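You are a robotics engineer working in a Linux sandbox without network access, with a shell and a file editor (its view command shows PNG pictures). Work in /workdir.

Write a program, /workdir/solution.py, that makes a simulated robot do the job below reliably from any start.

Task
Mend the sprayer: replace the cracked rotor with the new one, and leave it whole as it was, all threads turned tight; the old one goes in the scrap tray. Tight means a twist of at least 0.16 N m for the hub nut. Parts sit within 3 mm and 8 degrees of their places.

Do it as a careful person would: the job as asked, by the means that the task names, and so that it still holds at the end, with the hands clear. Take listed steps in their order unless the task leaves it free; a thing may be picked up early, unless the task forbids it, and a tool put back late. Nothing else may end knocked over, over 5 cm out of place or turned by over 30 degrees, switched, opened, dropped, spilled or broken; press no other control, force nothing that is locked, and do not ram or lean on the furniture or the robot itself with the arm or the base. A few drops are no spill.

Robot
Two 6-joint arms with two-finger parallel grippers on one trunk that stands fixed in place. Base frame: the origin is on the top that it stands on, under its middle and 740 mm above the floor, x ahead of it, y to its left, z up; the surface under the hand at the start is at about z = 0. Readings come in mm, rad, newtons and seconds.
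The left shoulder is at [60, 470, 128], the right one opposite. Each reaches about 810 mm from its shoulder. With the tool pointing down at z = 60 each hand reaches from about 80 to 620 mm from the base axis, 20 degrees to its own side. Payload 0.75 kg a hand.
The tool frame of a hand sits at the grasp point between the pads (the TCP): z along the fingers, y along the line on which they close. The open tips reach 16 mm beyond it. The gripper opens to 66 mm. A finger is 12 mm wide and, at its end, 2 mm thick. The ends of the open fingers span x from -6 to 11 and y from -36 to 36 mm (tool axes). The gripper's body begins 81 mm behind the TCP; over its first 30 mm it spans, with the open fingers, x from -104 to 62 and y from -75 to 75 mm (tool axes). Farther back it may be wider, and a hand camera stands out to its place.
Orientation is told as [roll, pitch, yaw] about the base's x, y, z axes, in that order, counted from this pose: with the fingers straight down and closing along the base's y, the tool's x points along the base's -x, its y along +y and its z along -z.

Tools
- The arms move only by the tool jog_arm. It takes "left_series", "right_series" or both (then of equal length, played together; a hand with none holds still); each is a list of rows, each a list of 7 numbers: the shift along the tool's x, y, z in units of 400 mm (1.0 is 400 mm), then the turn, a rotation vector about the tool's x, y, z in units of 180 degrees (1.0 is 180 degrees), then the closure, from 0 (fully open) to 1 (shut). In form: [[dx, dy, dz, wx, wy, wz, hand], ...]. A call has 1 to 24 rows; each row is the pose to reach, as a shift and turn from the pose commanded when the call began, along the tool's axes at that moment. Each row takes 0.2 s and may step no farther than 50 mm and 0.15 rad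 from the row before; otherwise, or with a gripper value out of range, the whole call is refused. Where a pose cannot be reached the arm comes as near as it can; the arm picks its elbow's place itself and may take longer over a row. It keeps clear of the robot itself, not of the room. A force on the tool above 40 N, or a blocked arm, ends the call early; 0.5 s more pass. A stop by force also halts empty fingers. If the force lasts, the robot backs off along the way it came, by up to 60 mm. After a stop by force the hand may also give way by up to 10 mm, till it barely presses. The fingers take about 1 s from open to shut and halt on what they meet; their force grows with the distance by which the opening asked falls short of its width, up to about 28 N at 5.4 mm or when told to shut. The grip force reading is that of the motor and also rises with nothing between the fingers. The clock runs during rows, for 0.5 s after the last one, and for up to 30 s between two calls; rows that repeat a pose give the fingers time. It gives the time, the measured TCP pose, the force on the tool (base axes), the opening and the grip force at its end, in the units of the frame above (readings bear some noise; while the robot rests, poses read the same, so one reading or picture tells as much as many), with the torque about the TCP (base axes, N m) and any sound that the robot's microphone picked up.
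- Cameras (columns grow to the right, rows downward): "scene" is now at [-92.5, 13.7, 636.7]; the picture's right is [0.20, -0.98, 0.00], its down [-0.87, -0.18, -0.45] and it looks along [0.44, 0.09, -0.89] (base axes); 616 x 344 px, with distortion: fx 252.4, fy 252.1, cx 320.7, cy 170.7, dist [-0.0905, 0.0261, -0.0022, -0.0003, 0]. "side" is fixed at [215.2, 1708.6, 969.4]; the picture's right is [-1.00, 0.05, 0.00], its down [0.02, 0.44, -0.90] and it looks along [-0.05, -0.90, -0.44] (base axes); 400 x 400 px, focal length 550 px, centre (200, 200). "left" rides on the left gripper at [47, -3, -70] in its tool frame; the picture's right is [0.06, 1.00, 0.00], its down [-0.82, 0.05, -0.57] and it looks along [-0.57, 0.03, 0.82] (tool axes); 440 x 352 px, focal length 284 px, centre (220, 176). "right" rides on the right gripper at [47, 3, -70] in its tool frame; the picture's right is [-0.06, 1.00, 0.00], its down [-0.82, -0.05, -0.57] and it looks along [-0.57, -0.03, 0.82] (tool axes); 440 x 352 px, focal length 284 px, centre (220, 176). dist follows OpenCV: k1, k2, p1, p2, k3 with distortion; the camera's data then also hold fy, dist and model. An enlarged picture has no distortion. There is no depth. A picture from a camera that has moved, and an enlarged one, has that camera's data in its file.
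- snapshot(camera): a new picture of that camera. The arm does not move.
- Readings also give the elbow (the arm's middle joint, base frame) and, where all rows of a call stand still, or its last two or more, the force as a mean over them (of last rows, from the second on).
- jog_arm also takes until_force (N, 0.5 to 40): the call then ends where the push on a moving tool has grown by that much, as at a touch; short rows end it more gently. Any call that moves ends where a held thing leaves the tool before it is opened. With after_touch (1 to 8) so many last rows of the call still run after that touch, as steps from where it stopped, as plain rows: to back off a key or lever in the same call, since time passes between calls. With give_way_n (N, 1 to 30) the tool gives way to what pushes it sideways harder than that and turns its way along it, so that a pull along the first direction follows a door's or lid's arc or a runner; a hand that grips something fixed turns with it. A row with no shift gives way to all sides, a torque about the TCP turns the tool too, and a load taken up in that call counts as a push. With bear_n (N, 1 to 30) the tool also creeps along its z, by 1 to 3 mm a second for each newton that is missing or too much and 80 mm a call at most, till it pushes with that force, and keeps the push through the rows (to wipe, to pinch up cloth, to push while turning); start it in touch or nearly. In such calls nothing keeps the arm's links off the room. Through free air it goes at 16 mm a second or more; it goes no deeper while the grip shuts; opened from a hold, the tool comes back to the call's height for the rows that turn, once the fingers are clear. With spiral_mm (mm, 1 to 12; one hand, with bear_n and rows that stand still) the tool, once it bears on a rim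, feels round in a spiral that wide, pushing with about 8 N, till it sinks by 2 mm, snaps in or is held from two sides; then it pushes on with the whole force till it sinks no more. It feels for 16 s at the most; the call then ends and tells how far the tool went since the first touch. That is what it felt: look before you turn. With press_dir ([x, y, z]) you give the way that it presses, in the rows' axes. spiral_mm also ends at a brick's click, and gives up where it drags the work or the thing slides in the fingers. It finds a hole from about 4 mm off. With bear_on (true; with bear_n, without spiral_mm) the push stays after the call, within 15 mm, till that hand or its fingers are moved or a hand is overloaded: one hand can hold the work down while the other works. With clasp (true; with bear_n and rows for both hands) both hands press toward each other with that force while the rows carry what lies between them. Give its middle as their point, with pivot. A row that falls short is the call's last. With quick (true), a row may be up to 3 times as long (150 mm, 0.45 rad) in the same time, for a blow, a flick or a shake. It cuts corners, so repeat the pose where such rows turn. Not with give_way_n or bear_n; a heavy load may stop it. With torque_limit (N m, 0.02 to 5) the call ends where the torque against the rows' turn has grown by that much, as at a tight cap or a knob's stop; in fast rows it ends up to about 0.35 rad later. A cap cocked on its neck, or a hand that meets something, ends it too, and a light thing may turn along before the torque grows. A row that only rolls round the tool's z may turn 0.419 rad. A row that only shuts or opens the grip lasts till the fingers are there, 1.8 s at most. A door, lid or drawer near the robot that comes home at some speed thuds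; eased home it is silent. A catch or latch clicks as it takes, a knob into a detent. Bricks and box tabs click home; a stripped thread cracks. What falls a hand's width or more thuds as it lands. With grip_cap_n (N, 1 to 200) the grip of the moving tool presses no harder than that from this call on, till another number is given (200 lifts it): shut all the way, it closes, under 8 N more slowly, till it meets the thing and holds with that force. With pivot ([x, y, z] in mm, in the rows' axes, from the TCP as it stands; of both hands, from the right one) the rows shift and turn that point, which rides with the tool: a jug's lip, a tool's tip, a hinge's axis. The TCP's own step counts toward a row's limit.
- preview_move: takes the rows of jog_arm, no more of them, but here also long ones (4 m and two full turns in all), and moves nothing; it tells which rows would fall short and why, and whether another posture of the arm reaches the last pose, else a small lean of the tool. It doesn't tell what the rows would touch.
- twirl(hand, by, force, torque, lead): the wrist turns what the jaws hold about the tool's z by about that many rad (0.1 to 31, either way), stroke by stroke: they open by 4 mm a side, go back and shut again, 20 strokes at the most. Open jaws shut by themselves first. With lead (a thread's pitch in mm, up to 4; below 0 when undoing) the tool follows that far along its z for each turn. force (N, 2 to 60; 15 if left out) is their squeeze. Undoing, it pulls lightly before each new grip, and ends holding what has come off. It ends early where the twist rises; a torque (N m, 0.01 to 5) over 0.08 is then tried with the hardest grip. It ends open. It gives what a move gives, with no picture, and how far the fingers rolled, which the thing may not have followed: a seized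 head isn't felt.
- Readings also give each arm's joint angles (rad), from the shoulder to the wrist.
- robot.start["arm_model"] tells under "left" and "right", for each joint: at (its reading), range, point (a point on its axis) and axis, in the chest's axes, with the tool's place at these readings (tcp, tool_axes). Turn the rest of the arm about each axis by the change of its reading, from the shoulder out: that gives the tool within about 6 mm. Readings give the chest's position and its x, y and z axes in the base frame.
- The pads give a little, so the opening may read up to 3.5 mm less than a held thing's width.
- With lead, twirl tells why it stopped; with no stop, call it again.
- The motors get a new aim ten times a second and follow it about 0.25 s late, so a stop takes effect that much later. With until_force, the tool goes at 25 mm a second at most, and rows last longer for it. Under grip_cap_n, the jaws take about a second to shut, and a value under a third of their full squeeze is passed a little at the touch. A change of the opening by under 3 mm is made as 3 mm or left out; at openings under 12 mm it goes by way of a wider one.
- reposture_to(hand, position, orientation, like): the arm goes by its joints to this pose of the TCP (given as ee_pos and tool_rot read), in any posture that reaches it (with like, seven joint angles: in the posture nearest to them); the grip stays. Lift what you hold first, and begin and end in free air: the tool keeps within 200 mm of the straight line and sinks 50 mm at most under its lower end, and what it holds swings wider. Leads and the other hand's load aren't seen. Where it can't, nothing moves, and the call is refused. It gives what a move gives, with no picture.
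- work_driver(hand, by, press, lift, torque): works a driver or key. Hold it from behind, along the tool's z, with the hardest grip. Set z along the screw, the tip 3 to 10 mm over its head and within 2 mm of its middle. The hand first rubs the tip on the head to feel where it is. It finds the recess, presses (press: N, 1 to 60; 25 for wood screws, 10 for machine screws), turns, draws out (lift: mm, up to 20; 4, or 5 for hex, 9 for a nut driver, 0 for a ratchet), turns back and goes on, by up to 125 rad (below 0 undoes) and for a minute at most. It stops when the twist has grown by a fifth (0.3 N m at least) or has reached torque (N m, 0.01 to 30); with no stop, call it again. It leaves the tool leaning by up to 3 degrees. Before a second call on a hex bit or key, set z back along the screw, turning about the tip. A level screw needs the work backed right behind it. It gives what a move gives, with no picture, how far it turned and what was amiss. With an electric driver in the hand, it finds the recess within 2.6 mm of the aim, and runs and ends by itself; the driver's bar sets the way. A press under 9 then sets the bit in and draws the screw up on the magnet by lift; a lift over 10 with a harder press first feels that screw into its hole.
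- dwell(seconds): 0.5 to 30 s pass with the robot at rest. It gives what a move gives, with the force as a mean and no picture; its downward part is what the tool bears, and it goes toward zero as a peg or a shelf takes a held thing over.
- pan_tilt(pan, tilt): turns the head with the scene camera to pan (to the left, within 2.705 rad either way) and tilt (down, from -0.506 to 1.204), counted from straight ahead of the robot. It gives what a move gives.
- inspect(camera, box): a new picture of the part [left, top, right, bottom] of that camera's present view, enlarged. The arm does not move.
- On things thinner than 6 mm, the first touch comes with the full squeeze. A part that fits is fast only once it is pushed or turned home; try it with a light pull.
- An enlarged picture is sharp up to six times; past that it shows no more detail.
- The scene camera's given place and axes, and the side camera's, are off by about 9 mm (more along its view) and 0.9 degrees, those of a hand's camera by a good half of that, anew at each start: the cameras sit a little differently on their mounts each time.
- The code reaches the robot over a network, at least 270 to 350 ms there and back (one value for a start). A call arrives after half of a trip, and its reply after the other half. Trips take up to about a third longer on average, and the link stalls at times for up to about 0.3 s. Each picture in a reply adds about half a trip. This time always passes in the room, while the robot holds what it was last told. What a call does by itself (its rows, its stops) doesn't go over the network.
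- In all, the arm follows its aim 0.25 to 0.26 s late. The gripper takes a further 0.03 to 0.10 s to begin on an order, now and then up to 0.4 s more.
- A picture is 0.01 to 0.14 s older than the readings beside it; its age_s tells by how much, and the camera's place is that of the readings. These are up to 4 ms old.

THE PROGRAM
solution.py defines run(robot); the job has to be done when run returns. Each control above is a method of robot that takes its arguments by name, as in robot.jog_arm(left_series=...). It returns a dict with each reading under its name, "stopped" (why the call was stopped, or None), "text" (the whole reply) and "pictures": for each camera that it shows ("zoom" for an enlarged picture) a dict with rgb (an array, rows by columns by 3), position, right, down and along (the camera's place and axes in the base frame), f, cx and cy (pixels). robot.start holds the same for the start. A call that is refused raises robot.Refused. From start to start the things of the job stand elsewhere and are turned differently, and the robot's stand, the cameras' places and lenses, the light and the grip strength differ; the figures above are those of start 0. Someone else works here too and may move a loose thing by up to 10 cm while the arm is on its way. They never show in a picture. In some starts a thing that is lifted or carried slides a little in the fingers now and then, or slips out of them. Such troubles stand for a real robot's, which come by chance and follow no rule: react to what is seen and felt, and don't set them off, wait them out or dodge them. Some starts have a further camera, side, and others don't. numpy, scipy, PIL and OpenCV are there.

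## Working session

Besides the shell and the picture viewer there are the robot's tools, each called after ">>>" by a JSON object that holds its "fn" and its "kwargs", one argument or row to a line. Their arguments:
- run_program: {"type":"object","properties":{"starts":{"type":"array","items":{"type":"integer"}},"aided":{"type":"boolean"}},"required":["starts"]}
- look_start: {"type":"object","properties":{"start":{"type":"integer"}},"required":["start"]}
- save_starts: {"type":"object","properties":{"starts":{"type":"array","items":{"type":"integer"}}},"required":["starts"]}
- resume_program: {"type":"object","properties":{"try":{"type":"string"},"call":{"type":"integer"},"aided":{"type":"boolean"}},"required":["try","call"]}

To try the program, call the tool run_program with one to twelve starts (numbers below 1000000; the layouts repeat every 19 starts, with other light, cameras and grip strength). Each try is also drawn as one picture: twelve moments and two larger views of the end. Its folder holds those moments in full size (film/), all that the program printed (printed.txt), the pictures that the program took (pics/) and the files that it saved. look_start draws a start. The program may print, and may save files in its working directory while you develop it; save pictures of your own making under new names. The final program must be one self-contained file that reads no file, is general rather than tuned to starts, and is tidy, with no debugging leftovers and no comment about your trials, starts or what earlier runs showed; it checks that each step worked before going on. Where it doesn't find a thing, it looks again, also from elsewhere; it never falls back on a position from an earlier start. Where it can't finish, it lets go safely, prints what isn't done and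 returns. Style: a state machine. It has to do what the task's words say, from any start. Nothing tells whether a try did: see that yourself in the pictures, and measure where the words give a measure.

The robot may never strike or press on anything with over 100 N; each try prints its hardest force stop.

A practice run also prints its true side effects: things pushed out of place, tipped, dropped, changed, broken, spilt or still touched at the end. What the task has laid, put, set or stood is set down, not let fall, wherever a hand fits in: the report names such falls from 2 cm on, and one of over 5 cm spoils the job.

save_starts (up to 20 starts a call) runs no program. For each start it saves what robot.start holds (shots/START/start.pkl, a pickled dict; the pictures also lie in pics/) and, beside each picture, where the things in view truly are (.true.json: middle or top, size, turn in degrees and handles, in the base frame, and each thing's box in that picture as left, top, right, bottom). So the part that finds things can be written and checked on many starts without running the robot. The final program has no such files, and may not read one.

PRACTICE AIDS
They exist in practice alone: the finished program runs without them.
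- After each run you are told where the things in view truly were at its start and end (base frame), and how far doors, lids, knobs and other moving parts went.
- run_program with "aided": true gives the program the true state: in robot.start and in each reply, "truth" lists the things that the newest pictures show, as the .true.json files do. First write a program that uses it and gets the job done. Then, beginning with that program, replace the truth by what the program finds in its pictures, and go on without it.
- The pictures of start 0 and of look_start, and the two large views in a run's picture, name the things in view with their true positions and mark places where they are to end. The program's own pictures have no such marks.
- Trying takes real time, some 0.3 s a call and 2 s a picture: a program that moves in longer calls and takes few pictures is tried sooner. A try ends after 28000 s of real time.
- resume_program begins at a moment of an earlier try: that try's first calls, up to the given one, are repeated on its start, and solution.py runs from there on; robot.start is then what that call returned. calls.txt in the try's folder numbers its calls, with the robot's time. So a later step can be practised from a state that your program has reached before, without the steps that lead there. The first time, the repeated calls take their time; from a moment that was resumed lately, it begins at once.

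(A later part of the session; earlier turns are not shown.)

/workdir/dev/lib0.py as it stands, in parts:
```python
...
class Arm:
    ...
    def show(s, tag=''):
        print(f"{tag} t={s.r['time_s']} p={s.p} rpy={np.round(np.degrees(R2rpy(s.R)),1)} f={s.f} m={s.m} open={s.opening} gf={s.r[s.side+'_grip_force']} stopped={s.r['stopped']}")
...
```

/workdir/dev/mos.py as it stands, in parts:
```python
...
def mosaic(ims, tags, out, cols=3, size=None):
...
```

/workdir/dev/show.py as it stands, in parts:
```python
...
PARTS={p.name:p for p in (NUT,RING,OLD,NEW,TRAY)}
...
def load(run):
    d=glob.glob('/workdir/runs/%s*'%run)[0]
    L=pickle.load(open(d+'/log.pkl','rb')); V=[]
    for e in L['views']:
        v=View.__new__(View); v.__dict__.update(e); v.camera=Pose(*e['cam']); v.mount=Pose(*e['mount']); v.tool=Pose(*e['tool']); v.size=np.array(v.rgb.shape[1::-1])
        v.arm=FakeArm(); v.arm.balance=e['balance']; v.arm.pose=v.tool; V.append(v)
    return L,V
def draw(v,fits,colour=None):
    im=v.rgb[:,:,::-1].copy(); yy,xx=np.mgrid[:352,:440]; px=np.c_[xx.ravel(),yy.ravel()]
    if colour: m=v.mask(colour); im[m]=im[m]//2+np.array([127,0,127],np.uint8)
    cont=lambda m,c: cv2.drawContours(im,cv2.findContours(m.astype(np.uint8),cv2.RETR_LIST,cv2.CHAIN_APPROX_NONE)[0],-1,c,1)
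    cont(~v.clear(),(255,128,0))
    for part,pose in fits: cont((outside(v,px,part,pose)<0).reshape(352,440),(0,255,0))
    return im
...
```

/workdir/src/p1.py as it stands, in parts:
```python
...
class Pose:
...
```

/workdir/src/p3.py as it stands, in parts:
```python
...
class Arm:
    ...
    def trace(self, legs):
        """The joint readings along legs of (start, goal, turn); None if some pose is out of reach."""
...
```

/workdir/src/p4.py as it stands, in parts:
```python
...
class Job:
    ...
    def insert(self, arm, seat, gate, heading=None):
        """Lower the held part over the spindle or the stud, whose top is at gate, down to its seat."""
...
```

```bash
cd /workdir; cat > dev/tr.sh <<'EOF'
#!/bin/bash
# tr.sh RUN from to : compact trace between call numbers
f=$(ls -d /workdir/runs/$1*|head -1)/trace.txt
awk -v a=$2 -v b=$3 '/^#/{n=substr($1,2)+0} n>=a&&n<=b' $f | grep -v '^#[0-9]*   view' | sed -E 's/array//g; s/ +/ /g; s/\[ /[/g; s/>travel>follow/>T/; s/the commanded pose.*//; s/stopped in row/STOP/; s/\((left|right) hand\): //' | awk '{ if ($4 ~ />/) { n=split($4,p,">"); if (n>3) $4=p[1]">"p[n-1]">"p[n] } print }' | cut -c1-${4:-170}
EOF
chmod +x dev/tr.sh; dev/tr.sh 015 100 232 | grep -v "disc v"
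```

```text
#100 186s l park_nut>touch_down>toward n4 until | [350.3 412.3 28.7] h90 t(-0.1 1.2) f[1.2 0.1 2. ] mz0.06 o37.4 q7 1.79
#101 188s l park_nut>touch_down>toward n4 until | [350.6 412.5 22.5] h90 t(-0.3 1.1) f[0.9 -0.8 1.3] mz0.04 o37.4 q7 1.79
#102 190s l park_nut>touch_down>toward n2 until | [350.8 412.2 20.6] h90 t(-0.3 1.1) f[0.7 0.7 1. ] mz0.00 o37.4 q7 1.79 STOP 2 the force on the tool changed by as much
#103 191s l park_nut>touch_down>toward n2 until | [350. 412.4 20.7] h90 t(-0.1 1.0) f[-0.2 0.3 5.3] mz0.02 o37.4 q7 1.78
#104 192s l park_nut>release>grip n2 | [349.7 412.6 19.6] h90 t(0.1 1.0) f[0.1 -0.1 1.2] mz-0.02 o66.1 q7 1.78
#105 195s l park_nut>park>set_down n7 | [345.5 413.5 75.6] h90 t(1.7 0.8) f[0. 0.1 -2.9] mz0.00 o66.1 q7 1.79 
 fit v25 hub nut [349.8 409.9 -1.3] h79 t(0.1 0.1) fill 0.95 spill 0.00 seen 1.00 TRUE [344.0, 409.0, 14.0] y139.0 t0
#107 196s l park_ring>release>grip n2 | [346.1 413.3 76.4] h90 t(1.7 0.8) f[0.5 0.3 -2.8] mz0.02 o66.1 q7 1.79
#108 198s l park_ring>approach>T n2 | [344.6 413.6 123.5] h90 t(1.7 0.8) f[0.5 0.2 -2.8] mz0.04 o66.1 q7 1.79
#109 200s l park_ring>approach>T n4 | [277.9 366.1 129.2] h90 t(0.5 0.9) f[2.6 -1.6 0. ] mz0.00 o66.1 q7 2.04
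#110 205s l park_ring>approach>T n22 | [275.4 366.5 146.3] h-56 t(0.9 0.4) f[-0.5 0.6 -3.1] mz-0.04 o66.1 q7 -0.46
#111 207s l park_ring>approach>T n5 | [274. 367.7 151.5] h-90 t(0.3 0.5) f[0.1 -0.9 -2.9] mz-0.03 o66.1 q7 -1.05
#112 211s l park_ring>approach>T n14 | [204.3 51.9 152.8] h-90 t(1.1 0.4) f[-2.3 5. -1.4] mz-0.04 o66.1 q7 -0.27
 fit v26 thrust ring [203.3 51.1 96.6] h-90 t(0.1 0.1) fill 0.98 spill 0.01 seen 0.70 TRUE [198.0, 50.0, 103.0] y-90.0 t0
#114 212s l park_ring>approach>toward n2 until | [203.2 44.1 146.7] h-90 t(0.5 -0.4) f[-0.2 -2. 2.1] mz-0.04 o66.1 q7 -0.28
#115 214s l park_ring>settle>toward n1 | [203.5 47. 142.3] h-90 t(0.4 0.1) f[0.2 -1.6 2.1] mz0.01 o66.1 q7 -0.28
 fit v27 thrust ring [203.4 51.1 96.6] h-90 t(0.1 0.0) fill 0.98 spill 0.00 seen 0.71 TRUE [198.0, 50.0, 103.0] y-90.0 t0
#117 216s l park_ring>approach>toward n5 until | [202.9 48.6 118.9] h-90 t(-0.0 0.1) f[0.5 -0.5 2.7] mz-0.01 o66.1 q7 -0.29
#118 217s l park_ring>settle>toward n1 | [203. 47.2 115.8] h-90 t(-0.2 0.0) f[1. -0.9 1.4] mz0.00 o66.1 q7 -0.29
 fit v28 thrust ring [203.4 51.1 96.7] h-90 t(0.3 0.2) fill 0.99 spill 0.01 seen 0.67 TRUE [198.0, 50.0, 103.0] y-90.0 t0
#120 220s l park_ring>close_on>grip n2 | [203.1 47.3 114.6] h-90 t(-0.4 -0.2) f[-0.7 0.5 4.6] mz0.02 o40.9 q7 -0.29
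#121 222s l park_ring>lift>toward n5 | [202.6 48.8 124.8] h-90 t(-0.8 0.9) f[0.1 -1.1 -1.6] mz-0.03 o40.9 q7 -0.29
#122 223s l park_ring>lift>toward n5 | [203.2 48.3 140.1] h-90 t(-0.5 0.6) f[-0.6 -0.9 -3.2] mz0.01 o40.9 q7 -0.29
#123 225s l park_ring>lift>toward n3 | [202.8 48. 154.9] h-90 t(-0.5 -0.2) f[0.2 0.2 -2.9] mz-0.01 o40.9 q7 -0.29
 fit v29 thrust ring [202.7 51.8 137.2] h-90 t(-0.1 0.2) fill 0.97 spill 0.02 seen 0.92 hold [3.9 0.2 17.9] TRUE [197.0, 51.0, 143.0] y-90.0 t0
#125 230s l park_ring>park>T n16 | [279.9 424.5 157.8] h-90 t(-0.0 -2.2) f[3.7 -0.5 -0.3] mz-0.01 o40.9 q7 -1.37 
#126 231s l park_ring>park>T n3 | [280.3 423. 93.7] h-90 t(0.3 -2.4) f[0.7 0.1 1.7] mz-0.01 o40.9 q7 -1.38 
#127 233s l park_ring>park>T n7 | [438.7 440.3 88.1] h-90 t(-0.4 -2.5) f[-3.5 0.3 -1.2] mz0.03 o40.9 q7 -1.50 
#128 236s l park_ring>set_down>toward n5 until | [444.2 446.3 52.9] h-90 t(0.1 -1.1) f[1.9 0.3 1.9] mz0.02 o40.9 q7 -1.48
 fit v30 thrust ring [444.4 449.7 34.6] h-90 t(0.5 -1.1) fill 0.93 spill 0.00 seen 0.92 hold [3.7 0.3 18.2] TRUE [439.0, 448.0, 40.0] y-90.0 t1
#130 238s l park_ring>set_down>toward n6 until | [439.7 444.9 27.1] h-90 t(-0.4 0.3) f[0.8 0.3 1.5] mz-0.01 o40.9 q7 -1.46
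#131 240s l park_ring>touch_down>toward n4 until | [440.5 445.1 19.4] h-90 t(-0.5 0.2) f[1.2 0.1 2.6] mz-0.02 o40.9 q7 -1.46
#132 241s l park_ring>touch_down>toward n2 until | [440.3 445.7 17.8] h-90 t(-0.4 -0.2) f[0.1 -0.9 8.8] mz-0.02 o40.9 q7 -1.47
#133 243s l park_ring>touch_down>toward n2 until | [440.4 445.8 17.8] h-90 t(-0.4 -0.2) f[-2.3 -0.8 12.9] mz-0.01 o40.9 q7 -1.47
#134 244s l park_ring>release>grip n2 | [434.1 445.6 17.1] h-90 t(-1.4 -0.2) f[-15.4 -0.4 22.3] mz0.07 o62.6 q7 -1.46
#135 246s l park_ring>park>set_down n7 | [432.3 447.9 66.4] h-89 t(-2.5 -0.1) f[0.6 -0.2 -3.9] mz0.05 o65.8 q7 -1.46 
 fit v31 thrust ring [440.6 449.4 -0.6] h-90 t(0.0 -0.2) fill 0.96 spill 0.02 seen 1.00 TRUE [435.0, 448.0, 6.0] y-90.0 t0
#137 248s l scrap_old_rotor>withdraw>T n1 | [432.1 447.9 91.1] h-89 t(-2.5 -0.1) f[0.2 -1.5 -3.5] mz0.04 o65.8 q7 -1.46 
#138 252s l scrap_old_rotor>withdraw>T n14 | [217.3 340.4 325.3] h-90 t(1.3 17.6) f[-1.2 1.7 -3.3] mz-0.04 o65.8 q7 -0.73 
#139 254s r scrap_old_rotor>find>T n5 | [187. -276.1 243. ] h90 t(-0.1 23.0) f[-0.2 0.2 2.4] mz-0.01 o66.1 q7 -0.52 
 fit v32 scrap tray [193.1 -267.5 -6.1] h169 t(0.1 -0.1) fill 1.00 spill 0.04 seen 0.76 TRUE [185.0, -268.0, 18.0] y-11.0 t0
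#141 256s r scrap_old_rotor>release>grip n2 | [186.8 -276.1 242.5] h90 t(-0.0 23.1) f[0.5 -0.8 1.4] mz0.00 o66.1 q7 -0.52
#142 260s r scrap_old_rotor>approach>T n14 | [207.7 54.4 148.9] h90 t(-0.3 0.7) f[-2.6 -7.9 -2.7] mz0.01 o66.1 q7 -0.32
 fit v33 cracked rotor [203.2 51.3 75.1] h-90 t(0.1 0.1) fill 0.97 spill 0.00 seen 0.51 TRUE [198.0, 50.0, 86.0] y-90.0 t0
#144 262s r scrap_old_rotor>approach>toward n5 until | [201.5 56.4 107.6] h90 t(0.4 1.7) f[3.3 9.2 1.7] mz-0.01 o66.1 q7 -0.32
#145 264s r scrap_old_rotor>settle>toward n2 | [200.4 56.2 119.1] h90 t(0.3 0.3) f[2.8 9.2 1.4] mz0.00 o66.1 q7 -0.32
#146 265s r scrap_old_rotor>settle>toward n1 | [202.2 54.5 120.7] h90 t(0.3 0.2) f[2.7 8.9 0.6] mz-0.06 o66.1 q7 -0.33
 fit v34 cracked rotor [203.1 51.3 75. ] h-90 t(0.1 0.2) fill 0.97 spill 0.00 seen 0.52 TRUE [198.0, 50.0, 86.0] y-90.0 t0
#148 267s r scrap_old_rotor>approach>toward n4 until | [202.3 54. 99.8] h91 t(-0.1 -0.5) f[1.5 7.1 1. ] mz-0.01 o66.1 q7 -0.33
#149 268s r scrap_old_rotor>settle>toward n1 | [203. 53.9 99.7] h90 t(-0.1 -0.5) f[0. -1.8 -1.6] mz0.00 o66.1 q7 -0.33
#150 269s r scrap_old_rotor>settle>toward n1 | [203.3 54.1 101.9] h90 t(-0.2 -0.6) f[-1.4 -5. -0.7] mz-0.02 o66.1 q7 -0.32
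#151 270s r scrap_old_rotor>settle>toward n1 | [204.3 54.3 99.2] h90 t(-0.3 -0.3) f[-1.6 -4.4 -1.5] mz-0.01 o66.1 q7 -0.32
#152 271s r scrap_old_rotor>settle>toward n1 | [204.4 54.4 98.9] h90 t(-0.3 -0.3) f[-0.6 -1.9 1. ] mz-0.04 o66.1 q7 -0.32
#153 272s r scrap_old_rotor>settle>toward n1 | [203.7 53.8 95.4] h90 t(-0.0 0.3) f[-2.4 -5.8 -0.4] mz-0.02 o66.1 q7 -0.32
 fit v35 cracked rotor [203.1 51.3 74.8] h-90 t(-0.0 0.1) fill 0.97 spill 0.00 seen 0.51 TRUE [198.0, 50.0, 86.0] y-90.0 t0
#155 275s r scrap_old_rotor>close_on>grip n2 | [203.8 54. 94.9] h90 t(0.1 0.3) f[-0.6 -3.1 1.2] mz-0.02 o51.0 q7 -0.32
#156 277s r scrap_old_rotor>lift>toward n4 | [203.8 53.4 110.4] h90 t(0.1 0.7) f[-0.8 -5.5 -1.9] mz-0.02 o51.0 q7 -0.32
#157 278s r scrap_old_rotor>lift>toward n5 | [203.9 55.2 132.3] h90 t(0.1 0.0) f[-2. -6.7 -3.2] mz0.01 o51.0 q7 -0.32
#158 280s r scrap_old_rotor>lift>toward n5 | [203.5 54. 153.5] h90 t(0.1 -0.1) f[-2.3 -7. -3.5] mz-0.02 o51.0 q7 -0.32
 fit v36 cracked rotor [203.6 51.6 133.6] h-90 t(-0.0 0.3) fill 0.97 spill 0.00 seen 0.60 hold [2.4 -0.4 20.3] TRUE [198.0, 50.0, 145.0] y-90.0 t0
#160 284s r scrap_old_rotor>T n11 | [198. -194.9 152.7] h90 t(0.2 0.2) f[1.8 3.5 0.5] mz-0.01 o51.0 q7 -0.52 
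#161 287s r scrap_old_rotor>T n12 | [199.4 -195.9 97.1] h168 t(-0.6 -0.0) f[1.3 0. 0.6] mz-0.05 o51.0 q7 -1.90 
#162 289s r scrap_old_rotor>T n3 | [191.4 -265. 93.3] h169 t(-0.1 -0.0) f[1. 2.7 -0.5] mz-0.02 o51.0 q7 -2.00 
 fit v37 cracked rotor [193.8 -266.6 72.8] h-11 t(-0.0 0.5) fill 0.68 spill 0.00 seen 0.60 hold [2.7 1.2 20.4] TRUE [189.0, -267.0, 83.0] y-12.0 t0
 fit v37 cracked rotor [193.8 -266.6 72.8] h-11 t(-0.0 0.4) fill 0.68 spill 0.00 seen 0.60 hold [2.7 1.2 20.4] TRUE [189.0, -267.0, 83.0] y-12.0 t0
 fit v37 cracked rotor [193.8 -266.6 72.8] h-11 t(0.0 0.4) fill 0.68 spill 0.00 seen 0.60 hold [2.7 1.2 20.5] TRUE [189.0, -267.0, 83.0] y-12.0 t0
 fit v37 scrap tray [186.8 -267.8 -0.8] h169 t(0.3 -0.0) fill 0.97 spill 0.05 seen 0.19 TRUE [185.0, -268.0, 18.0] y-11.0 t0
#164 293s r scrap_old_rotor>set_down>toward n5 until | [183.6 -267.7 57.6] h169 t(-0.6 0.1) f[0.7 0.6 0.7] mz0.04 o51.0 q7 -1.99 
 fit v38 cracked rotor [186.7 -268.8 37.7] h-11 t(0.9 0.2) fill 0.72 spill 0.00 seen 0.60 hold [3.2 0.8 19.9] TRUE [182.0, -270.0, 48.0] y-11.0 t1
 fit v38 cracked rotor [186.7 -268.8 37.7] h-11 t(0.9 0.2) fill 0.72 spill 0.00 seen 0.60 hold [3.2 0.8 19.9] TRUE [182.0, -270.0, 48.0] y-11.0 t1
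 fit v38 cracked rotor [187.4 -269.7 35.6] h-10 t(-0.3 -3.8) fill 0.74 spill 0.01 seen 0.59 hold [4.1 1.5 22. ] TRUE [182.0, -270.0, 48.0] y-11.0 t1
#166 296s r scrap_old_rotor>set_down>toward n5 until | [183.8 -267.5 32.2] h169 t(-0.3 0.0) f[0.5 1.4 0.9] mz0.04 o51.0 q7 -1.99 
#167 297s r scrap_old_rotor>touch_down>toward n4 until | [183.6 -267.8 25.6] h169 t(-0.0 -0.1) f[0.4 0.5 0.1] mz0.02 o51.0 q7 -1.99
#168 299s r scrap_old_rotor>touch_down>toward n2 until | [183.7 -267.8 25. ] h169 t(-0.0 0.2) f[0.6 -0.3 5. ] mz-0.02 o51.0 q7 -1.98 STOP 2 the force on the tool changed 
#169 300s r scrap_old_rotor>release>grip n2 | [183.7 -267.8 25. ] h169 t(-0.0 0.2) f[0.1 1. 0. ] mz0.01 o66.1 q7 -1.98
#170 303s r scrap_old_rotor>set_down n7 | [183.6 -271.1 85.2] h169 t(1.0 -0.1) f[0.8 0.3 -3.4] mz0.04 o66.1 q7 -1.98 
 fit v39 cracked rotor [186.9 -269.1 4.3] h-11 t(-0.1 0.2) fill 0.61 spill 0.00 seen 0.58 TRUE [182.0, -270.0, 15.0] y-11.0 t0
#172 307s r scrap_old_rotor>find>T n15 | [185.4 -267.1 241.9] h91 t(-0.5 22.5) f[-2.7 -2.3 -2.2] mz0.04 o66.1 q7 -0.51
 fit v40 cracked rotor [187.3 -267.7 2.9] h-11 t(0.1 -0.1) fill 0.99 spill 0.00 seen 0.87 TRUE [182.0, -270.0, 15.0] y-11.0 t0
#174 310s r scrap_old_rotor>withdraw>T n5 | [220.5 -339.3 322.9] h89 t(0.4 17.6) f[-0.4 0.1 -2.4] mz0.04 o66.1 q7 -0.84 
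#175 311s l fit_new_rotor>release>grip n2 | [216.8 339.5 327.5] h-90 t(1.5 17.6) f[-0.1 0.2 -0.3] mz-0.04 o65.8 q7 -0.73
#176 314s l fit_new_rotor>approach>T n6 | [209.8 317.6 196.5] h-115 t(-0.1 11.7) f[2.3 -2.9 1.2] mz-0.04 o65.8 q7 -0.99
#177 316s l fit_new_rotor>approach>T n5 | [208.5 316.6 88.5] h-115 t(0.3 11.1) f[-0.4 -0.4 2. ] mz0.02 o65.8 q7 -0.93
 fit v41 new rotor [210.2 320.3 0.7] h64 t(-0.1 0.0) fill 0.95 spill 0.00 seen 0.63 TRUE [204.0, 319.0, 11.0] y64.0 t0
#179 319s l fit_new_rotor>approach>toward n7 until | [208.5 314.1 47.2] h-116 t(0.5 11.3) f[0.3 -0.5 1.5] mz0.06 o65.8 q7 -0.88
#180 320s l fit_new_rotor>settle>toward n1 | [208.1 315.5 45.6] h-116 t(0.1 11.6) f[1.4 -0.6 1.2] mz0.02 o65.8 q7 -0.88
 fit v42 new rotor [210.5 320.1 0.6] h64 t(0.1 0.1) fill 0.94 spill 0.00 seen 0.65 TRUE [204.0, 319.0, 11.0] y64.0 t0
#182 322s l fit_new_rotor>approach>toward n4 until | [208.3 315.4 23.7] h-116 t(-0.2 11.5) f[-0.4 -0.8 1.6] mz0.06 o65.8 q7 -0.86
#183 323s l fit_new_rotor>settle>toward n1 | [208. 315.9 21.2] h-116 t(-0.1 11.5) f[-0.2 -0.1 1.9] mz0.07 o65.8 q7 -0.85
 fit v43 new rotor [210.4 320.1 0.5] h65 t(0.3 -0.1) fill 0.92 spill 0.00 seen 0.62 TRUE [204.0, 319.0, 11.0] y64.0 t0
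#185 326s l fit_new_rotor>close_on>grip n2 | [208.2 316.3 20.2] h-116 t(-0.2 11.5) f[2.2 -1.3 4.9] mz0.02 o51.0 q7 -0.85
#186 328s l fit_new_rotor>lift>toward n5 | [204.7 321.2 34.8] h-115 t(-1.1 12.0) f[-0.3 -1.1 -4. ] mz-0.04 o51.0 q7 -0.88
#187 330s l fit_new_rotor>lift>toward n5 | [209.3 317.5 55.1] h-116 t(-0.3 11.7) f[-0.2 0.2 -4.1] mz-0.06 o51.0 q7 -0.90
#188 331s l fit_new_rotor>lift>toward n4 | [208.4 317.9 72.3] h-115 t(-0.0 11.3) f[-0.3 -0.1 -4.4] mz-0.02 o51.0 q7 -0.92
 fit v44 new rotor [211. 321.4 52.1] h65 t(0.0 0.1) fill 0.90 spill 0.00 seen 0.59 hold [0.2 0.8 20.6] TRUE [205.0, 321.0, 63.0] y65.0 t0
#190 334s l fit_new_rotor>insert>T n5 | [207.7 319.4 193.5] h-115 t(-0.1 11.3) f[0.1 -0.9 -2.9] mz0.00 o51.0 q7 -1.00
#191 337s l fit_new_rotor>insert>T n11 | [202.3 46.7 196.9] h-90 t(0.7 11.5) f[-1.8 5.3 -3.6] mz-0.04 o51.0 q7 -0.27
#192 339s l fit_new_rotor>insert>T n2 | [203.6 42.8 163. ] h-90 t(0.8 11.0) f[0.1 -1.1 1. ] mz-0.01 o51.0 q7 -0.26
 fit v45 new rotor [204.2 47.2 142.5] h90 t(-1.1 0.7) fill 0.91 spill 0.10 seen 0.59 hold [0.3 0.4 21. ] TRUE [199.0, 46.0, 153.0] y90.0 t1
#194 341s l fit_new_rotor>settle>toward n1 | [201.2 45.9 152.5] h-90 t(0.2 11.4) f[0.7 -2. 0.9] mz0.01 o51.0 q7 -0.26
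#195 342s l fit_new_rotor>settle>toward n1 | [203.2 46.7 152.2] h-90 t(-0.1 11.3) f[0.4 -0.8 1.2] mz-0.01 o51.0 q7 -0.26
 fit v46 new rotor [203.4 50.9 132. ] h90 t(0.0 0.2) fill 0.88 spill 0.15 seen 0.59 hold [0.2 0.2 20.4] TRUE [198.0, 50.0, 143.0] y90.0 t0
#197 344s l fit_new_rotor>settle>toward n2 | [203.1 47.4 138.5] h-90 t(-0.3 11.4) f[-0.2 -0.4 0.6] mz-0.04 o51.0 q7 -0.26
#198 344s l fit_new_rotor>settle>toward n1 | [203.2 46.9 133.3] h-90 t(-0.3 11.4) f[-0.1 0.2 1. ] mz-0.02 o51.0 q7 -0.26
 fit v47 new rotor [203.3 51.2 113. ] h90 t(0.6 -0.4) fill 0.85 spill 0.22 seen 0.59 hold [0.3 0.3 21. ] TRUE [198.0, 50.0, 124.0] y90.0 t0
 fit v47 new rotor [203.3 51.1 113. ] h90 t(0.6 -0.4) fill 0.85 spill 0.20 seen 0.59 hold [0.3 0.3 21. ] TRUE [198.0, 50.0, 124.0] y90.0 t0
#200 347s l fit_new_rotor>touch_down>toward n4 until | [203.9 47.1 124.7] h-90 t(0.0 11.6) f[0.4 -2.2 0.1] mz-0.01 o51.0 q7 -0.26
#201 349s l fit_new_rotor>touch_down>toward n4 until | [204. 46.8 118.5] h-90 t(0.3 11.2) f[0.3 -1.7 1.2] mz0.03 o51.0 q7 -0.26
#202 350s l fit_new_rotor>touch_down>toward n4 until | [202. 47.7 111.6] h-90 t(0.3 11.3) f[0.8 -1.7 0.8] mz-0.01 o51.0 q7 -0.25
#203 352s l fit_new_rotor>touch_down>toward n4 until | [202.4 46.9 105.6] h-90 t(0.5 10.8) f[1.2 -2.1 1.5] mz0.01 o51.0 q7 -0.24
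#204 354s l fit_new_rotor>touch_down>toward n4 until | [202.7 46.6 98.4] h-90 t(0.3 11.3) f[-0.2 1.3 0. ] mz0.00 o51.0 q7 -0.24
#205 355s l fit_new_rotor>touch_down>toward n2 until | [202.8 45.9 96.2] h-90 t(0.3 11.3) f[-0.2 -0.2 1.3] mz0.01 o51.0 q7 -0.24
#206 356s l fit_new_rotor>touch_down>toward n2 until | [202.7 45.9 95.3] h-90 t(0.2 11.2) f[-0.6 2.8 -2.2] mz0.02 o51.0 q7 -0.25 STOP 2 the force on the tool changed by a
#207 358s l fit_new_rotor>touch_down>toward n2 until | [203.5 46.5 95.5] h-90 t(0.1 11.6) f[-1.9 1.1 0.5] mz-0.01 o51.0 q7 -0.25
#208 359s l fit_new_rotor>touch_down>toward n2 until | [203.5 47.1 96.3] h-90 t(0.3 11.5) f[-1.8 5.3 -1.7] mz-0.01 o51.0 q7 -0.24 STOP 2 the force on the tool changed by 
#209 360s l fit_new_rotor>touch_down>toward n2 until | [203.7 46.4 96.1] h-90 t(0.3 11.3) f[-0.7 1.2 1.4] mz0.01 o51.0 q7 -0.24
#210 362s l fit_new_rotor>touch_down>toward n2 until | [203.5 46.6 95.1] h-90 t(0.3 11.3) f[-1. 2.8 -1.7] mz0.00 o51.0 q7 -0.25 STOP 2 the force on the tool changed by as
#211 363s l fit_new_rotor>touch_down>toward n2 until | [203.5 46.5 95. ] h-90 t(0.3 11.2) f[-0.7 1.1 -0.4] mz0.05 o51.0 q7 -0.25
#212 365s l fit_new_rotor>touch_down>toward n2 until | [203.4 46.8 95. ] h-90 t(0.2 11.4) f[-1.6 4.7 -0.8] mz-0.02 o51.0 q7 -0.25 STOP 2 the force on the tool changed by 
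#213 366s l fit_new_rotor>touch_down>toward n2 until | [203.6 46. 95.1] h-90 t(0.2 11.2) f[-0.2 -1.1 6. ] mz0.00 o51.0 q7 -0.25
 fit v48 new rotor [203.1 51.8 77. ] h91 t(0.6 -2.0) fill 0.77 spill 0.35 seen 0.58 hold [2. -0.7 18.6] TRUE [199.0, 49.0, 86.0] y90.0 t0
 fit v48 new rotor [203.5 51.2 76.1] h90 t(-0.1 -1.3) fill 0.77 spill 0.27 seen 0.59 hold [1.2 -0.3 19.4] TRUE [199.0, 49.0, 86.0] y90.0 t0
 fit v48 new rotor [203.6 51.1 75.9] h90 t(-0.2 -1.1) fill 0.77 spill 0.29 seen 0.59 hold [1. -0.2 19.6] TRUE [199.0, 49.0, 86.0] y90.0 t0
#215 369s l fit_new_rotor>release>grip n2 | [203.6 46.3 95. ] h-90 t(0.2 11.3) f[0.5 1.1 -0.6] mz0.01 o66.1 q7 -0.25
#216 371s l fit_new_rotor>fit_on_spindle n6 | [202.6 48.3 139.4] h-90 t(0.3 12.3) f[1. -0.8 -2.7] mz0.00 o66.1 q7 -0.25 
 fit v49 new rotor [203.9 50.4 75.1] h-90 t(-0.0 -0.1) fill 0.95 spill 0.10 seen 0.58 TRUE [199.0, 49.0, 86.0] y90.0 t0
#218 374s l fit_ring>release>grip n2 | [202.8 47.8 141.2] h-90 t(0.3 12.2) f[-0.1 -1.1 -2.5] mz-0.02 o66.1 q7 -0.25
#219 375s l fit_ring>approach>T n1 | [203. 47.9 157.2] h-90 t(0.2 12.3) f[0. -0.6 -3.2] mz-0.01 o66.1 q7 -0.26
#220 379s l fit_ring>approach>T n12 | [235.4 333.3 160.5] h-90 t(0.1 10.8) f[2.5 -1.7 1.8] mz0.06 o66.1 q7 -0.72
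#221 380s l fit_ring>approach>T n2 | [235.4 334.6 162.7] h-90 t(0.2 -1.3) f[2.9 -2.2 1.2] mz-0.01 o66.1 q7 -0.89
#222 383s l fit_ring>approach>T n10 | [438.6 443.2 158.2] h-90 t(-0.5 -1.7) f[-3.7 0.6 -2.2] mz-0.01 o66.1 q7 -1.49
#223 384s l fit_ring>approach>T n4 | [444.2 440.7 87.7] h-90 t(0.3 -2.0) f[1.5 0.4 1.8] mz-0.01 o66.1 q7 -1.49
 fit v50 thrust ring [440.5 449.5 -1.3] h-90 t(-0.0 -0.3) fill 0.95 spill 0.03 seen 1.00 TRUE [435.0, 448.0, 6.0] y-90.0 t0
#225 388s l fit_ring>approach>toward n8 until | [439.8 445.8 43.6] h-90 t(-0.4 -0.3) f[0.1 0. 1.7] mz0.01 o66.1 q7 -1.48
 fit v51 thrust ring [440.8 449.2 -0.8] h-90 t(-0.0 -0.3) fill 0.96 spill 0.02 seen 1.00 TRUE [435.0, 448.0, 6.0] y-90.0 t0
#227 390s l fit_ring>approach>toward n4 until | [441.7 444.4 19.6] h-90 t(0.0 -0.3) f[-0.2 0. 2.2] mz0.02 o66.1 q7 -1.47
#228 391s l fit_ring>settle>toward n1 | [440.7 445.4 18.2] h-90 t(0.0 0.2) f[0.9 -0.1 1.5] mz0.02 o66.1 q7 -1.46
 fit v52 thrust ring [441.1 449.4 -0.2] h-90 t(0.2 -0.1) fill 0.96 spill 0.02 seen 1.00 TRUE [435.0, 448.0, 6.0] y-90.0 t0
#230 393s l fit_ring>close_on>grip n2 | [440.5 445.5 17.8] h-90 t(0.0 0.2) f[1.5 -0.5 5.7] mz0.03 o40.9 q7 -1.46
#231 395s l fit_ring>lift>toward n5 | [434.3 446.4 27.7] h-90 t(-1.7 0.3) f[0.4 0.4 -2.7] mz0.04 o40.9 q7 -1.46
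#232 397s l fit_ring>lift>toward n5 | [440. 446. 48.4] h-90 t(0.2 0.4) f[1.1 0.2 -1.6] mz-0.01 o40.9 q7 -1.46
```

```bash
cd /workdir; dev/tr.sh 015 262 330 150| grep -v "disc v"; cat > dev/map.py <<'EOF'
import sys,pickle,glob,numpy as np,cv2
sys.path.insert(0,'/workdir/dev'); from mos import mosaic
ims=[];tags=[]
for d in sum([sorted(glob.glob('/workdir/runs/%s*'%r)) for r in sys.argv[1:]],[]):
    L=pickle.load(open(d+'/log.pkl','rb'))
    H=L['carved']; im=cv2.applyColorMap((H/280*255).astype(np.uint8),cv2.COLORMAP_JET); im[H==0]=255
    im=cv2.resize(im[::-1,::-1],None,fx=3,fy=3,interpolation=0); ims.append(im); tags.append(d.split('/')[-1])
mosaic(ims,tags,'/workdir/v/b.png',cols=min(3,len(ims)))
EOF
python3 dev/map.py 015
```

```text
 fit v59 hub nut [349.2 411.2 0.6] h79 t(0.2 0.1) fill 0.95 spill 0.00 seen 1.00 TRUE [344.0, 409.0, 14.0] y139.0 t0
#263 440s l start_nut>approach>toward n8 until | [349.5 410.3 50.6] h-90 t(-0.4 -0.5) f[0.6 0.8 2. ] mz0.03 o65.8 q7 -1.34
 fit v60 hub nut [349.2 410.9 0.6] h79 t(0.3 0.0) fill 0.99 spill 0.00 seen 1.00 TRUE [344.0, 409.0, 14.0] y139.0 t0
#265 442s l start_nut>approach>toward n5 until | [349.9 411.9 25.1] h-90 t(-0.2 0.1) f[0.4 0.1 1.4] mz0.04 o65.8 q7 -1.33
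#266 443s l start_nut>settle>toward n1 | [348.6 412. 23.9] h-90 t(-0.2 0.2) f[0.4 -0.2 1.9] mz0.01 o65.8 q7 -1.33
#267 444s l start_nut>settle>toward n1 | [348.2 410.9 23.7] h-90 t(-0.2 0.2) f[-0.7 0.4 0.5] mz0.00 o65.8 q7 -1.32
#268 446s l start_nut>settle>toward n1 | [348.9 410.8 22.9] h-90 t(0.3 0.1) f[2.4 -0.3 0.8] mz-0.01 o65.8 q7 -1.32
#269 446s l start_nut>settle>toward n1 | [348.5 411.2 22.8] h-90 t(0.2 0.1) f[1.6 -1.3 -2. ] mz0.00 o65.8 q7 -1.32
#270 448s l start_nut>settle>toward n1 | [346. 411.5 22.9] h-90 t(-0.5 0.1) f[-0.7 -0.5 -1.6] mz-0.02 o65.8 q7 -1.33
#271 448s l start_nut>settle>toward n1 | [347.2 411.5 24.3] h-90 t(-0.7 0.1) f[-1.4 0.7 -1.5] mz-0.04 o65.8 q7 -1.33
 fit v61 hub nut [349.5 411.1 0.6] h79 t(0.2 0.1) fill 0.99 spill 0.00 seen 1.00 TRUE [344.0, 409.0, 14.0] y139.0 t0
#273 450s l start_nut>settle>toward n1 | [349.2 411.6 24.8] h-90 t(-0.1 0.2) f[0. 0.8 -1.8] mz0.03 o65.8 q7 -1.32
#274 452s l start_nut>close_on>grip n2 | [349.4 411.1 25. ] h-90 t(-0.0 0.2) f[-2.5 0.5 0.5] mz-0.01 o37.4 q7 -1.32
#275 454s l start_nut>lift>toward n5 | [348.5 411.8 42.3] h-90 t(-0.1 0.2) f[1.6 -0.2 -2.8] mz-0.03 o37.4 q7 -1.32
#276 455s l start_nut>lift>toward n5 | [348.5 411.8 61.2] h-90 t(-0.3 0.3) f[0.8 -0.1 -3.6] mz-0.03 o37.4 q7 -1.32
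#277 457s l start_nut>lift>toward n4 | [351.3 411.5 76.8] h-90 t(-0.1 0.2) f[1. -1.1 -1.2] mz-0.05 o37.4 q7 -1.32
 fit v62 hub nut [351.7 411.5 52.9] h-101 t(-0.3 -0.4) fill 0.98 spill 0.00 seen 0.95 hold [-0.1 0.5 23.9] TRUE [346.0, 410.0, 66.0] y139.0 t0
#279 463s l start_nut>insert>T n22 | [349.8 410.6 149.9] h56 t(0.2 0.7) f[1. -0.4 -2.7] mz0.02 o37.4 q7 1.20 
#280 464s l start_nut>insert>T n3 | [350.5 410.5 160.7] h75 t(0.2 0.7) f[0.9 -0.6 -2.3] mz-0.03 o37.4 q7 1.55 
#281 468s l start_nut>insert>T n16 | [205. 53.8 160.7] h75 t(-0.9 0.0) f[-1.8 5.2 -1.6] mz0.00 o37.4 q7 2.60 
 fit v63 hub nut [206. 53.2 136.6] h65 t(-1.0 -0.3) fill 0.99 spill 0.21 seen 0.94 hold [1.7 -0.5 24. ] TRUE [200.0, 52.0, 150.0] y-56.0 t1
#283 470s l start_nut>settle>toward n1 | [205.5 52.8 155.7] h76 t(-0.1 0.0) f[-2.1 4.4 -2.1] mz0.00 o37.4 q7 2.61
#284 471s l start_nut>settle>toward n1 | [204.3 51. 155.8] h76 t(0.1 0.6) f[0.5 -1.5 0.8] mz0.00 o37.4 q7 2.60
#285 472s l start_nut>settle>toward n1 | [204.3 51.3 153.9] h75 t(0.1 0.6) f[1.2 -3.5 0.8] mz0.01 o37.4 q7 2.59
#286 473s l start_nut>settle>toward n1 | [203.8 52.7 153.3] h75 t(0.3 0.2) f[0.1 0. -0.4] mz-0.01 o37.4 q7 2.59
 fit v64 hub nut [203.3 52.4 129.1] h64 t(-0.1 -0.2) fill 0.99 spill 0.05 seen 0.95 hold [0.3 0.3 24.1] TRUE [198.0, 51.0, 143.0] y-56.0 t0
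#288 475s l start_nut>settle>toward n1 | [204.3 51.9 152.5] h75 t(0.2 0.5) f[0.7 -3.2 0.9] mz-0.02 o37.4 q7 2.60
 fit v65 hub nut [203.7 50.9 128.4] h65 t(-0.4 0.3) fill 0.99 spill 0.06 seen 0.95 hold [0.9 0.1 24.1] TRUE [198.0, 50.0, 142.0] y-56.0 t0
#290 476s l start_nut>settle>toward n1 | [203.6 52.2 152.1] h75 t(0.6 0.5) f[-0.9 2.2 0.5] mz0.01 o37.4 q7 2.60
#291 477s l start_nut>settle>toward n1 | [203.7 52.2 151.5] h75 t(0.6 0.5) f[-0.6 -0.4 1.6] mz-0.03 o37.4 q7 2.59
#292 479s l start_nut>touch_down>toward n4 until | [204.6 52.4 144.4] h75 t(0.6 0.0) f[0.1 0.1 1. ] mz0.02 o37.4 q7 2.59
#293 481s l start_nut>touch_down>toward n2 until | [204. 52.2 142.2] h75 t(0.6 0.0) f[0.5 -0.3 1.2] mz0.04 o37.4 q7 2.59 STOP 2 the force on the tool 
#294 482s l start_nut>touch_down>toward n2 until | [204. 52.2 142.2] h75 t(0.6 -0.1) f[-2.2 1.9 -0.2] mz-0.03 o37.4 q7 2.59
#295 483s l start_nut>touch_down>toward n2 until | [204. 52.2 142.2] h75 t(0.5 0.1) f[-0.2 1.5 -3.5] mz-0.02 o37.4 q7 2.59 STOP 2 the force on the too
#296 484s l start_nut>touch_down>toward n2 until | [204.3 52.5 142.2] h75 t(0.6 0.2) f[-1.2 -0.4 0.6] mz0.00 o37.4 q7 2.59
#297 486s l start_nut>touch_down>toward n2 until | [204.3 52. 142.1] h76 t(0.5 0.3) f[-0.5 0.6 9.7] mz-0.01 o37.4 q7 2.60
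 fit v66 hub nut [203.7 51. 118.2] h65 t(-0.2 0.3) fill 1.00 spill 0.05 seen 0.95 hold [1.2 0. 24.1] TRUE [198.0, 50.0, 132.0] y-55.0 t0
#299 492s l start_nut>roll n23 bear_ | [203.9 52.3 141. ] h138 t(0.2 -0.2) f[-1.8 0.4 5.2] mz0.04 o37.4 q7 -2.59 
#300 494s l start_nut>pull n10 bear_,press | [203.9 52.3 141.1] h138 t(0.2 -0.4) f[-1.4 0.7 -7.8] mz0.06 o37.4 q7 -2.59 
#301 496s l start_nut>release>grip n2 | [203.8 52.6 141.1] h138 t(0.2 -0.5) f[-1.1 2.4 -1.3] mz0.01 o56.3 q7 -2.59
 fit v67 hub nut [203.9 51.2 116.8] h128 t(0.2 0.0) fill 0.76 spill 0.00 seen 1.00 TRUE [198.0, 50.0, 131.0] y8.0 t0
 fit v67 hub nut [203.9 51.2 116.8] h8 t(-0.1 0.1) fill 0.77 spill 0.00 seen 1.00 TRUE [198.0, 50.0, 131.0] y8.0 t0
 fit v68 hub nut [203.9 51.2 116.9] h128 t(0.1 0.0) fill 0.86 spill 0.00 seen 1.00 TRUE [198.0, 50.0, 131.0] y8.0 t0
#304 501s l tighten_nut>grip_nut>roll n13 | [206. 51.5 144.7] h76 t(1.0 -0.3) f[-0.5 0.1 0.4] mz-0.02 o56.3 q7 2.58 
#305 502s l tighten_nut>settle>toward n1 | [204.4 50. 141.7] h76 t(0.7 -0.1) f[1.5 -2.9 0.9] mz-0.01 o56.3 q7 2.61
#306 503s l tighten_nut>settle>toward n1 | [203.5 50.5 137.7] h76 t(0.1 -0.5) f[0.3 -4.7 1.2] mz-0.03 o56.3 q7 2.61
#307 504s l tighten_nut>settle>toward n1 | [203. 50.9 137.2] h76 t(0.1 -0.4) f[2.5 -6. 0.7] mz-0.03 o56.3 q7 2.61
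#308 505s l tighten_nut>settle>toward n1 | [202.9 51.4 137.3] h76 t(0.2 -0.5) f[0.9 -3.3 -1.5] mz-0.01 o56.3 q7 2.61
#309 506s l tighten_nut>settle>toward n1 | [203. 51.9 141.5] h76 t(0.0 0.1) f[2. -4.8 0.3] mz0.03 o56.3 q7 2.60
#310 508s l tighten_nut>close_on>grip n2 | [203.5 52. 141.8] h76 t(-0.0 0.1) f[2.2 -6.3 -0.4] mz-0.03 o37.7 q7 2.61
#311 511s l tighten_nut>roll n13 bear_,torqu | [203.4 51.9 140.6] h138 t(0.6 0.9) f[1.1 -0.2 6.8] mz0.06 o37.7 q7 -2.58 
#312 513s l tighten_nut>release>grip n2 | [203.4 52. 140.6] h138 t(0.7 0.9) f[0. 2.5 -1.5] mz0.01 o56.5 q7 -2.59
 fit v69 hub nut [204.1 51. 116. ] h131 t(0.1 -0.3) fill 0.82 spill 0.00 seen 1.00 TRUE [198.0, 50.0, 130.0] y70.0 t0
#314 517s l tighten_nut>grip_nut>roll n13 | [204.2 50.6 139.9] h76 t(-0.3 0.5) f[0.5 -1.6 0.5] mz0.02 o56.5 q7 2.59 
#315 518s l tighten_nut>settle>toward n1 | [203.5 52.6 140. ] h77 t(0.1 -0.0) f[-0.2 3.6 -1.6] mz0.01 o56.5 q7 2.61
#316 519s l tighten_nut>settle>toward n1 | [203.5 52.1 140.1] h78 t(0.0 0.2) f[-0.4 2.5 0.1] mz-0.03 o56.5 q7 2.62
#317 521s l tighten_nut>close_on>grip n2 | [204.1 52. 140.4] h78 t(0.0 0.2) f[-1.2 6. 0.3] mz-0.02 o37.4 q7 2.62
#318 524s l tighten_nut>roll n13 bear_,torqu | [203.1 51.4 138.1] h139 t(0.3 -0.0) f[-1.7 5.3 4.5] mz0.05 o37.4 q7 -2.56 
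#319 526s l tighten_nut>release>grip n2 | [203. 51.6 138.2] h138 t(0.3 -0.2) f[-0.6 1.7 -0.8] mz0.00 o56.3 q7 -2.56
 fit v70 hub nut [204.9 48.8 114. ] h133 t(0.0 -0.1) fill 0.86 spill 0.00 seen 1.00 TRUE [198.0, 50.0, 128.0] y132.0 t0
#321 531s l tighten_nut>grip_nut>roll n13 | [203.4 50.1 137.2] h75 t(-0.1 0.3) f[-1.1 2.5 0.3] mz0.02 o56.3 q7 2.58 
#322 532s l tighten_nut>settle>toward n1 | [203.5 50.6 137.1] h77 t(0.0 0.1) f[-2. 2.5 -2.2] mz0.00 o56.3 q7 2.60
#323 534s l tighten_nut>close_on>grip n2 | [204.2 51.5 137.5] h77 t(0.1 -0.1) f[-1. 3.3 0.6] mz-0.02 o37.4 q7 2.60
#324 537s l tighten_nut>roll n13 bear_,torqu | [203. 50.8 135.3] h137 t(0.2 -0.3) f[-1.2 6.3 5.9] mz0.05 o37.4 q7 -2.58 
#325 539s l tighten_nut>release>grip n2 | [203. 50.9 135.3] h137 t(0.2 -0.3) f[0. 1.6 -1.7] mz0.00 o56.3 q7 -2.58
 fit v71 hub nut [204.9 48.9 112.7] h136 t(-0.1 -0.1) fill 0.75 spill 0.00 seen 1.00 TRUE [198.0, 50.0, 127.0] y-165.0 t0
 fit v71 hub nut [204.9 49. 112.7] h16 t(0.1 -0.0) fill 0.75 spill 0.00 seen 1.00 TRUE [198.0, 50.0, 127.0] y-165.0 t0
#327 541s l let_go>release>grip n2 | [203. 50.9 135.5] h137 t(0.2 -0.3) f[-1.5 0.8 -1.4] mz0.01 o66.1 q7 -2.58 
#328 542s r let_go>release>grip n2 | [219.6 -341.1 327.2] h89 t(0.1 17.2) f[0. 0. 0.2] mz0.02 o66.1 q7 -0.84 
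disc [203.4 51.3 60.5] h-90 t(0.0 0.0) cpu 31.368131375
left [-0.1 0.4 -0.8 -0.4 -0.4 -2.4] [0.8 -0.2 6.4] [0.1 0.1 -0. ] [5.3 -1.4 -0.3 -0. ] [1.0, 0.98, 128.86]
right [0.7 0.5 -0.2 -1.7 -1.2 2.8] [2. 1.8 -2.9] [0. 0. 0.3] [19.4 8.2 -1.9 -0. ] [0.97, 0.97, 99.04]
```

View /workdir/v/b.png

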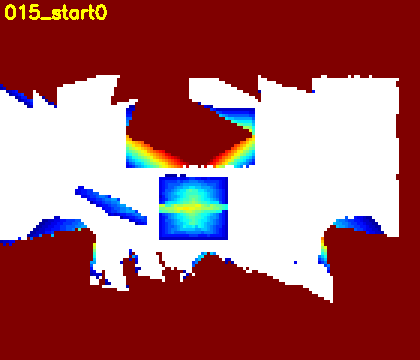

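```bash
cd /workdir; cat > dev/multi.py <<'EOF'
"""multi.py run:id:colour ... : masks and fits"""
import sys
args=sys.argv[1:]
exec(open('/workdir/dev/show.py').read().split("if __name__")[0])
ims=[];C={}
for a in args:
    r,i,c=(a.split(':')+[None])[:3]
    if r not in C: C[r]=load(r)[1]
    v=C[r][int(i)]
    ims.append(v.rgb[:,:,::-1] if c=='raw' else draw(v,[(PARTS[f[0]],Pose(f[3],f[4])) for f in {f[0]:f for f in v.fits}.values()],c))
n=len(ims); mosaic(ims,args,'/workdir/v/a.png',cols=min(n,3) if n<=9 else 4,size=None if n<=9 else (330,264))
EOF
python3 dev/multi.py 015:4:table 015:39:yellow 015:39:raw 015:71:dark 015:71:raw 015:48:white 015:48:raw 015:43:white 015:63:dark
```

```text
(no output)
```

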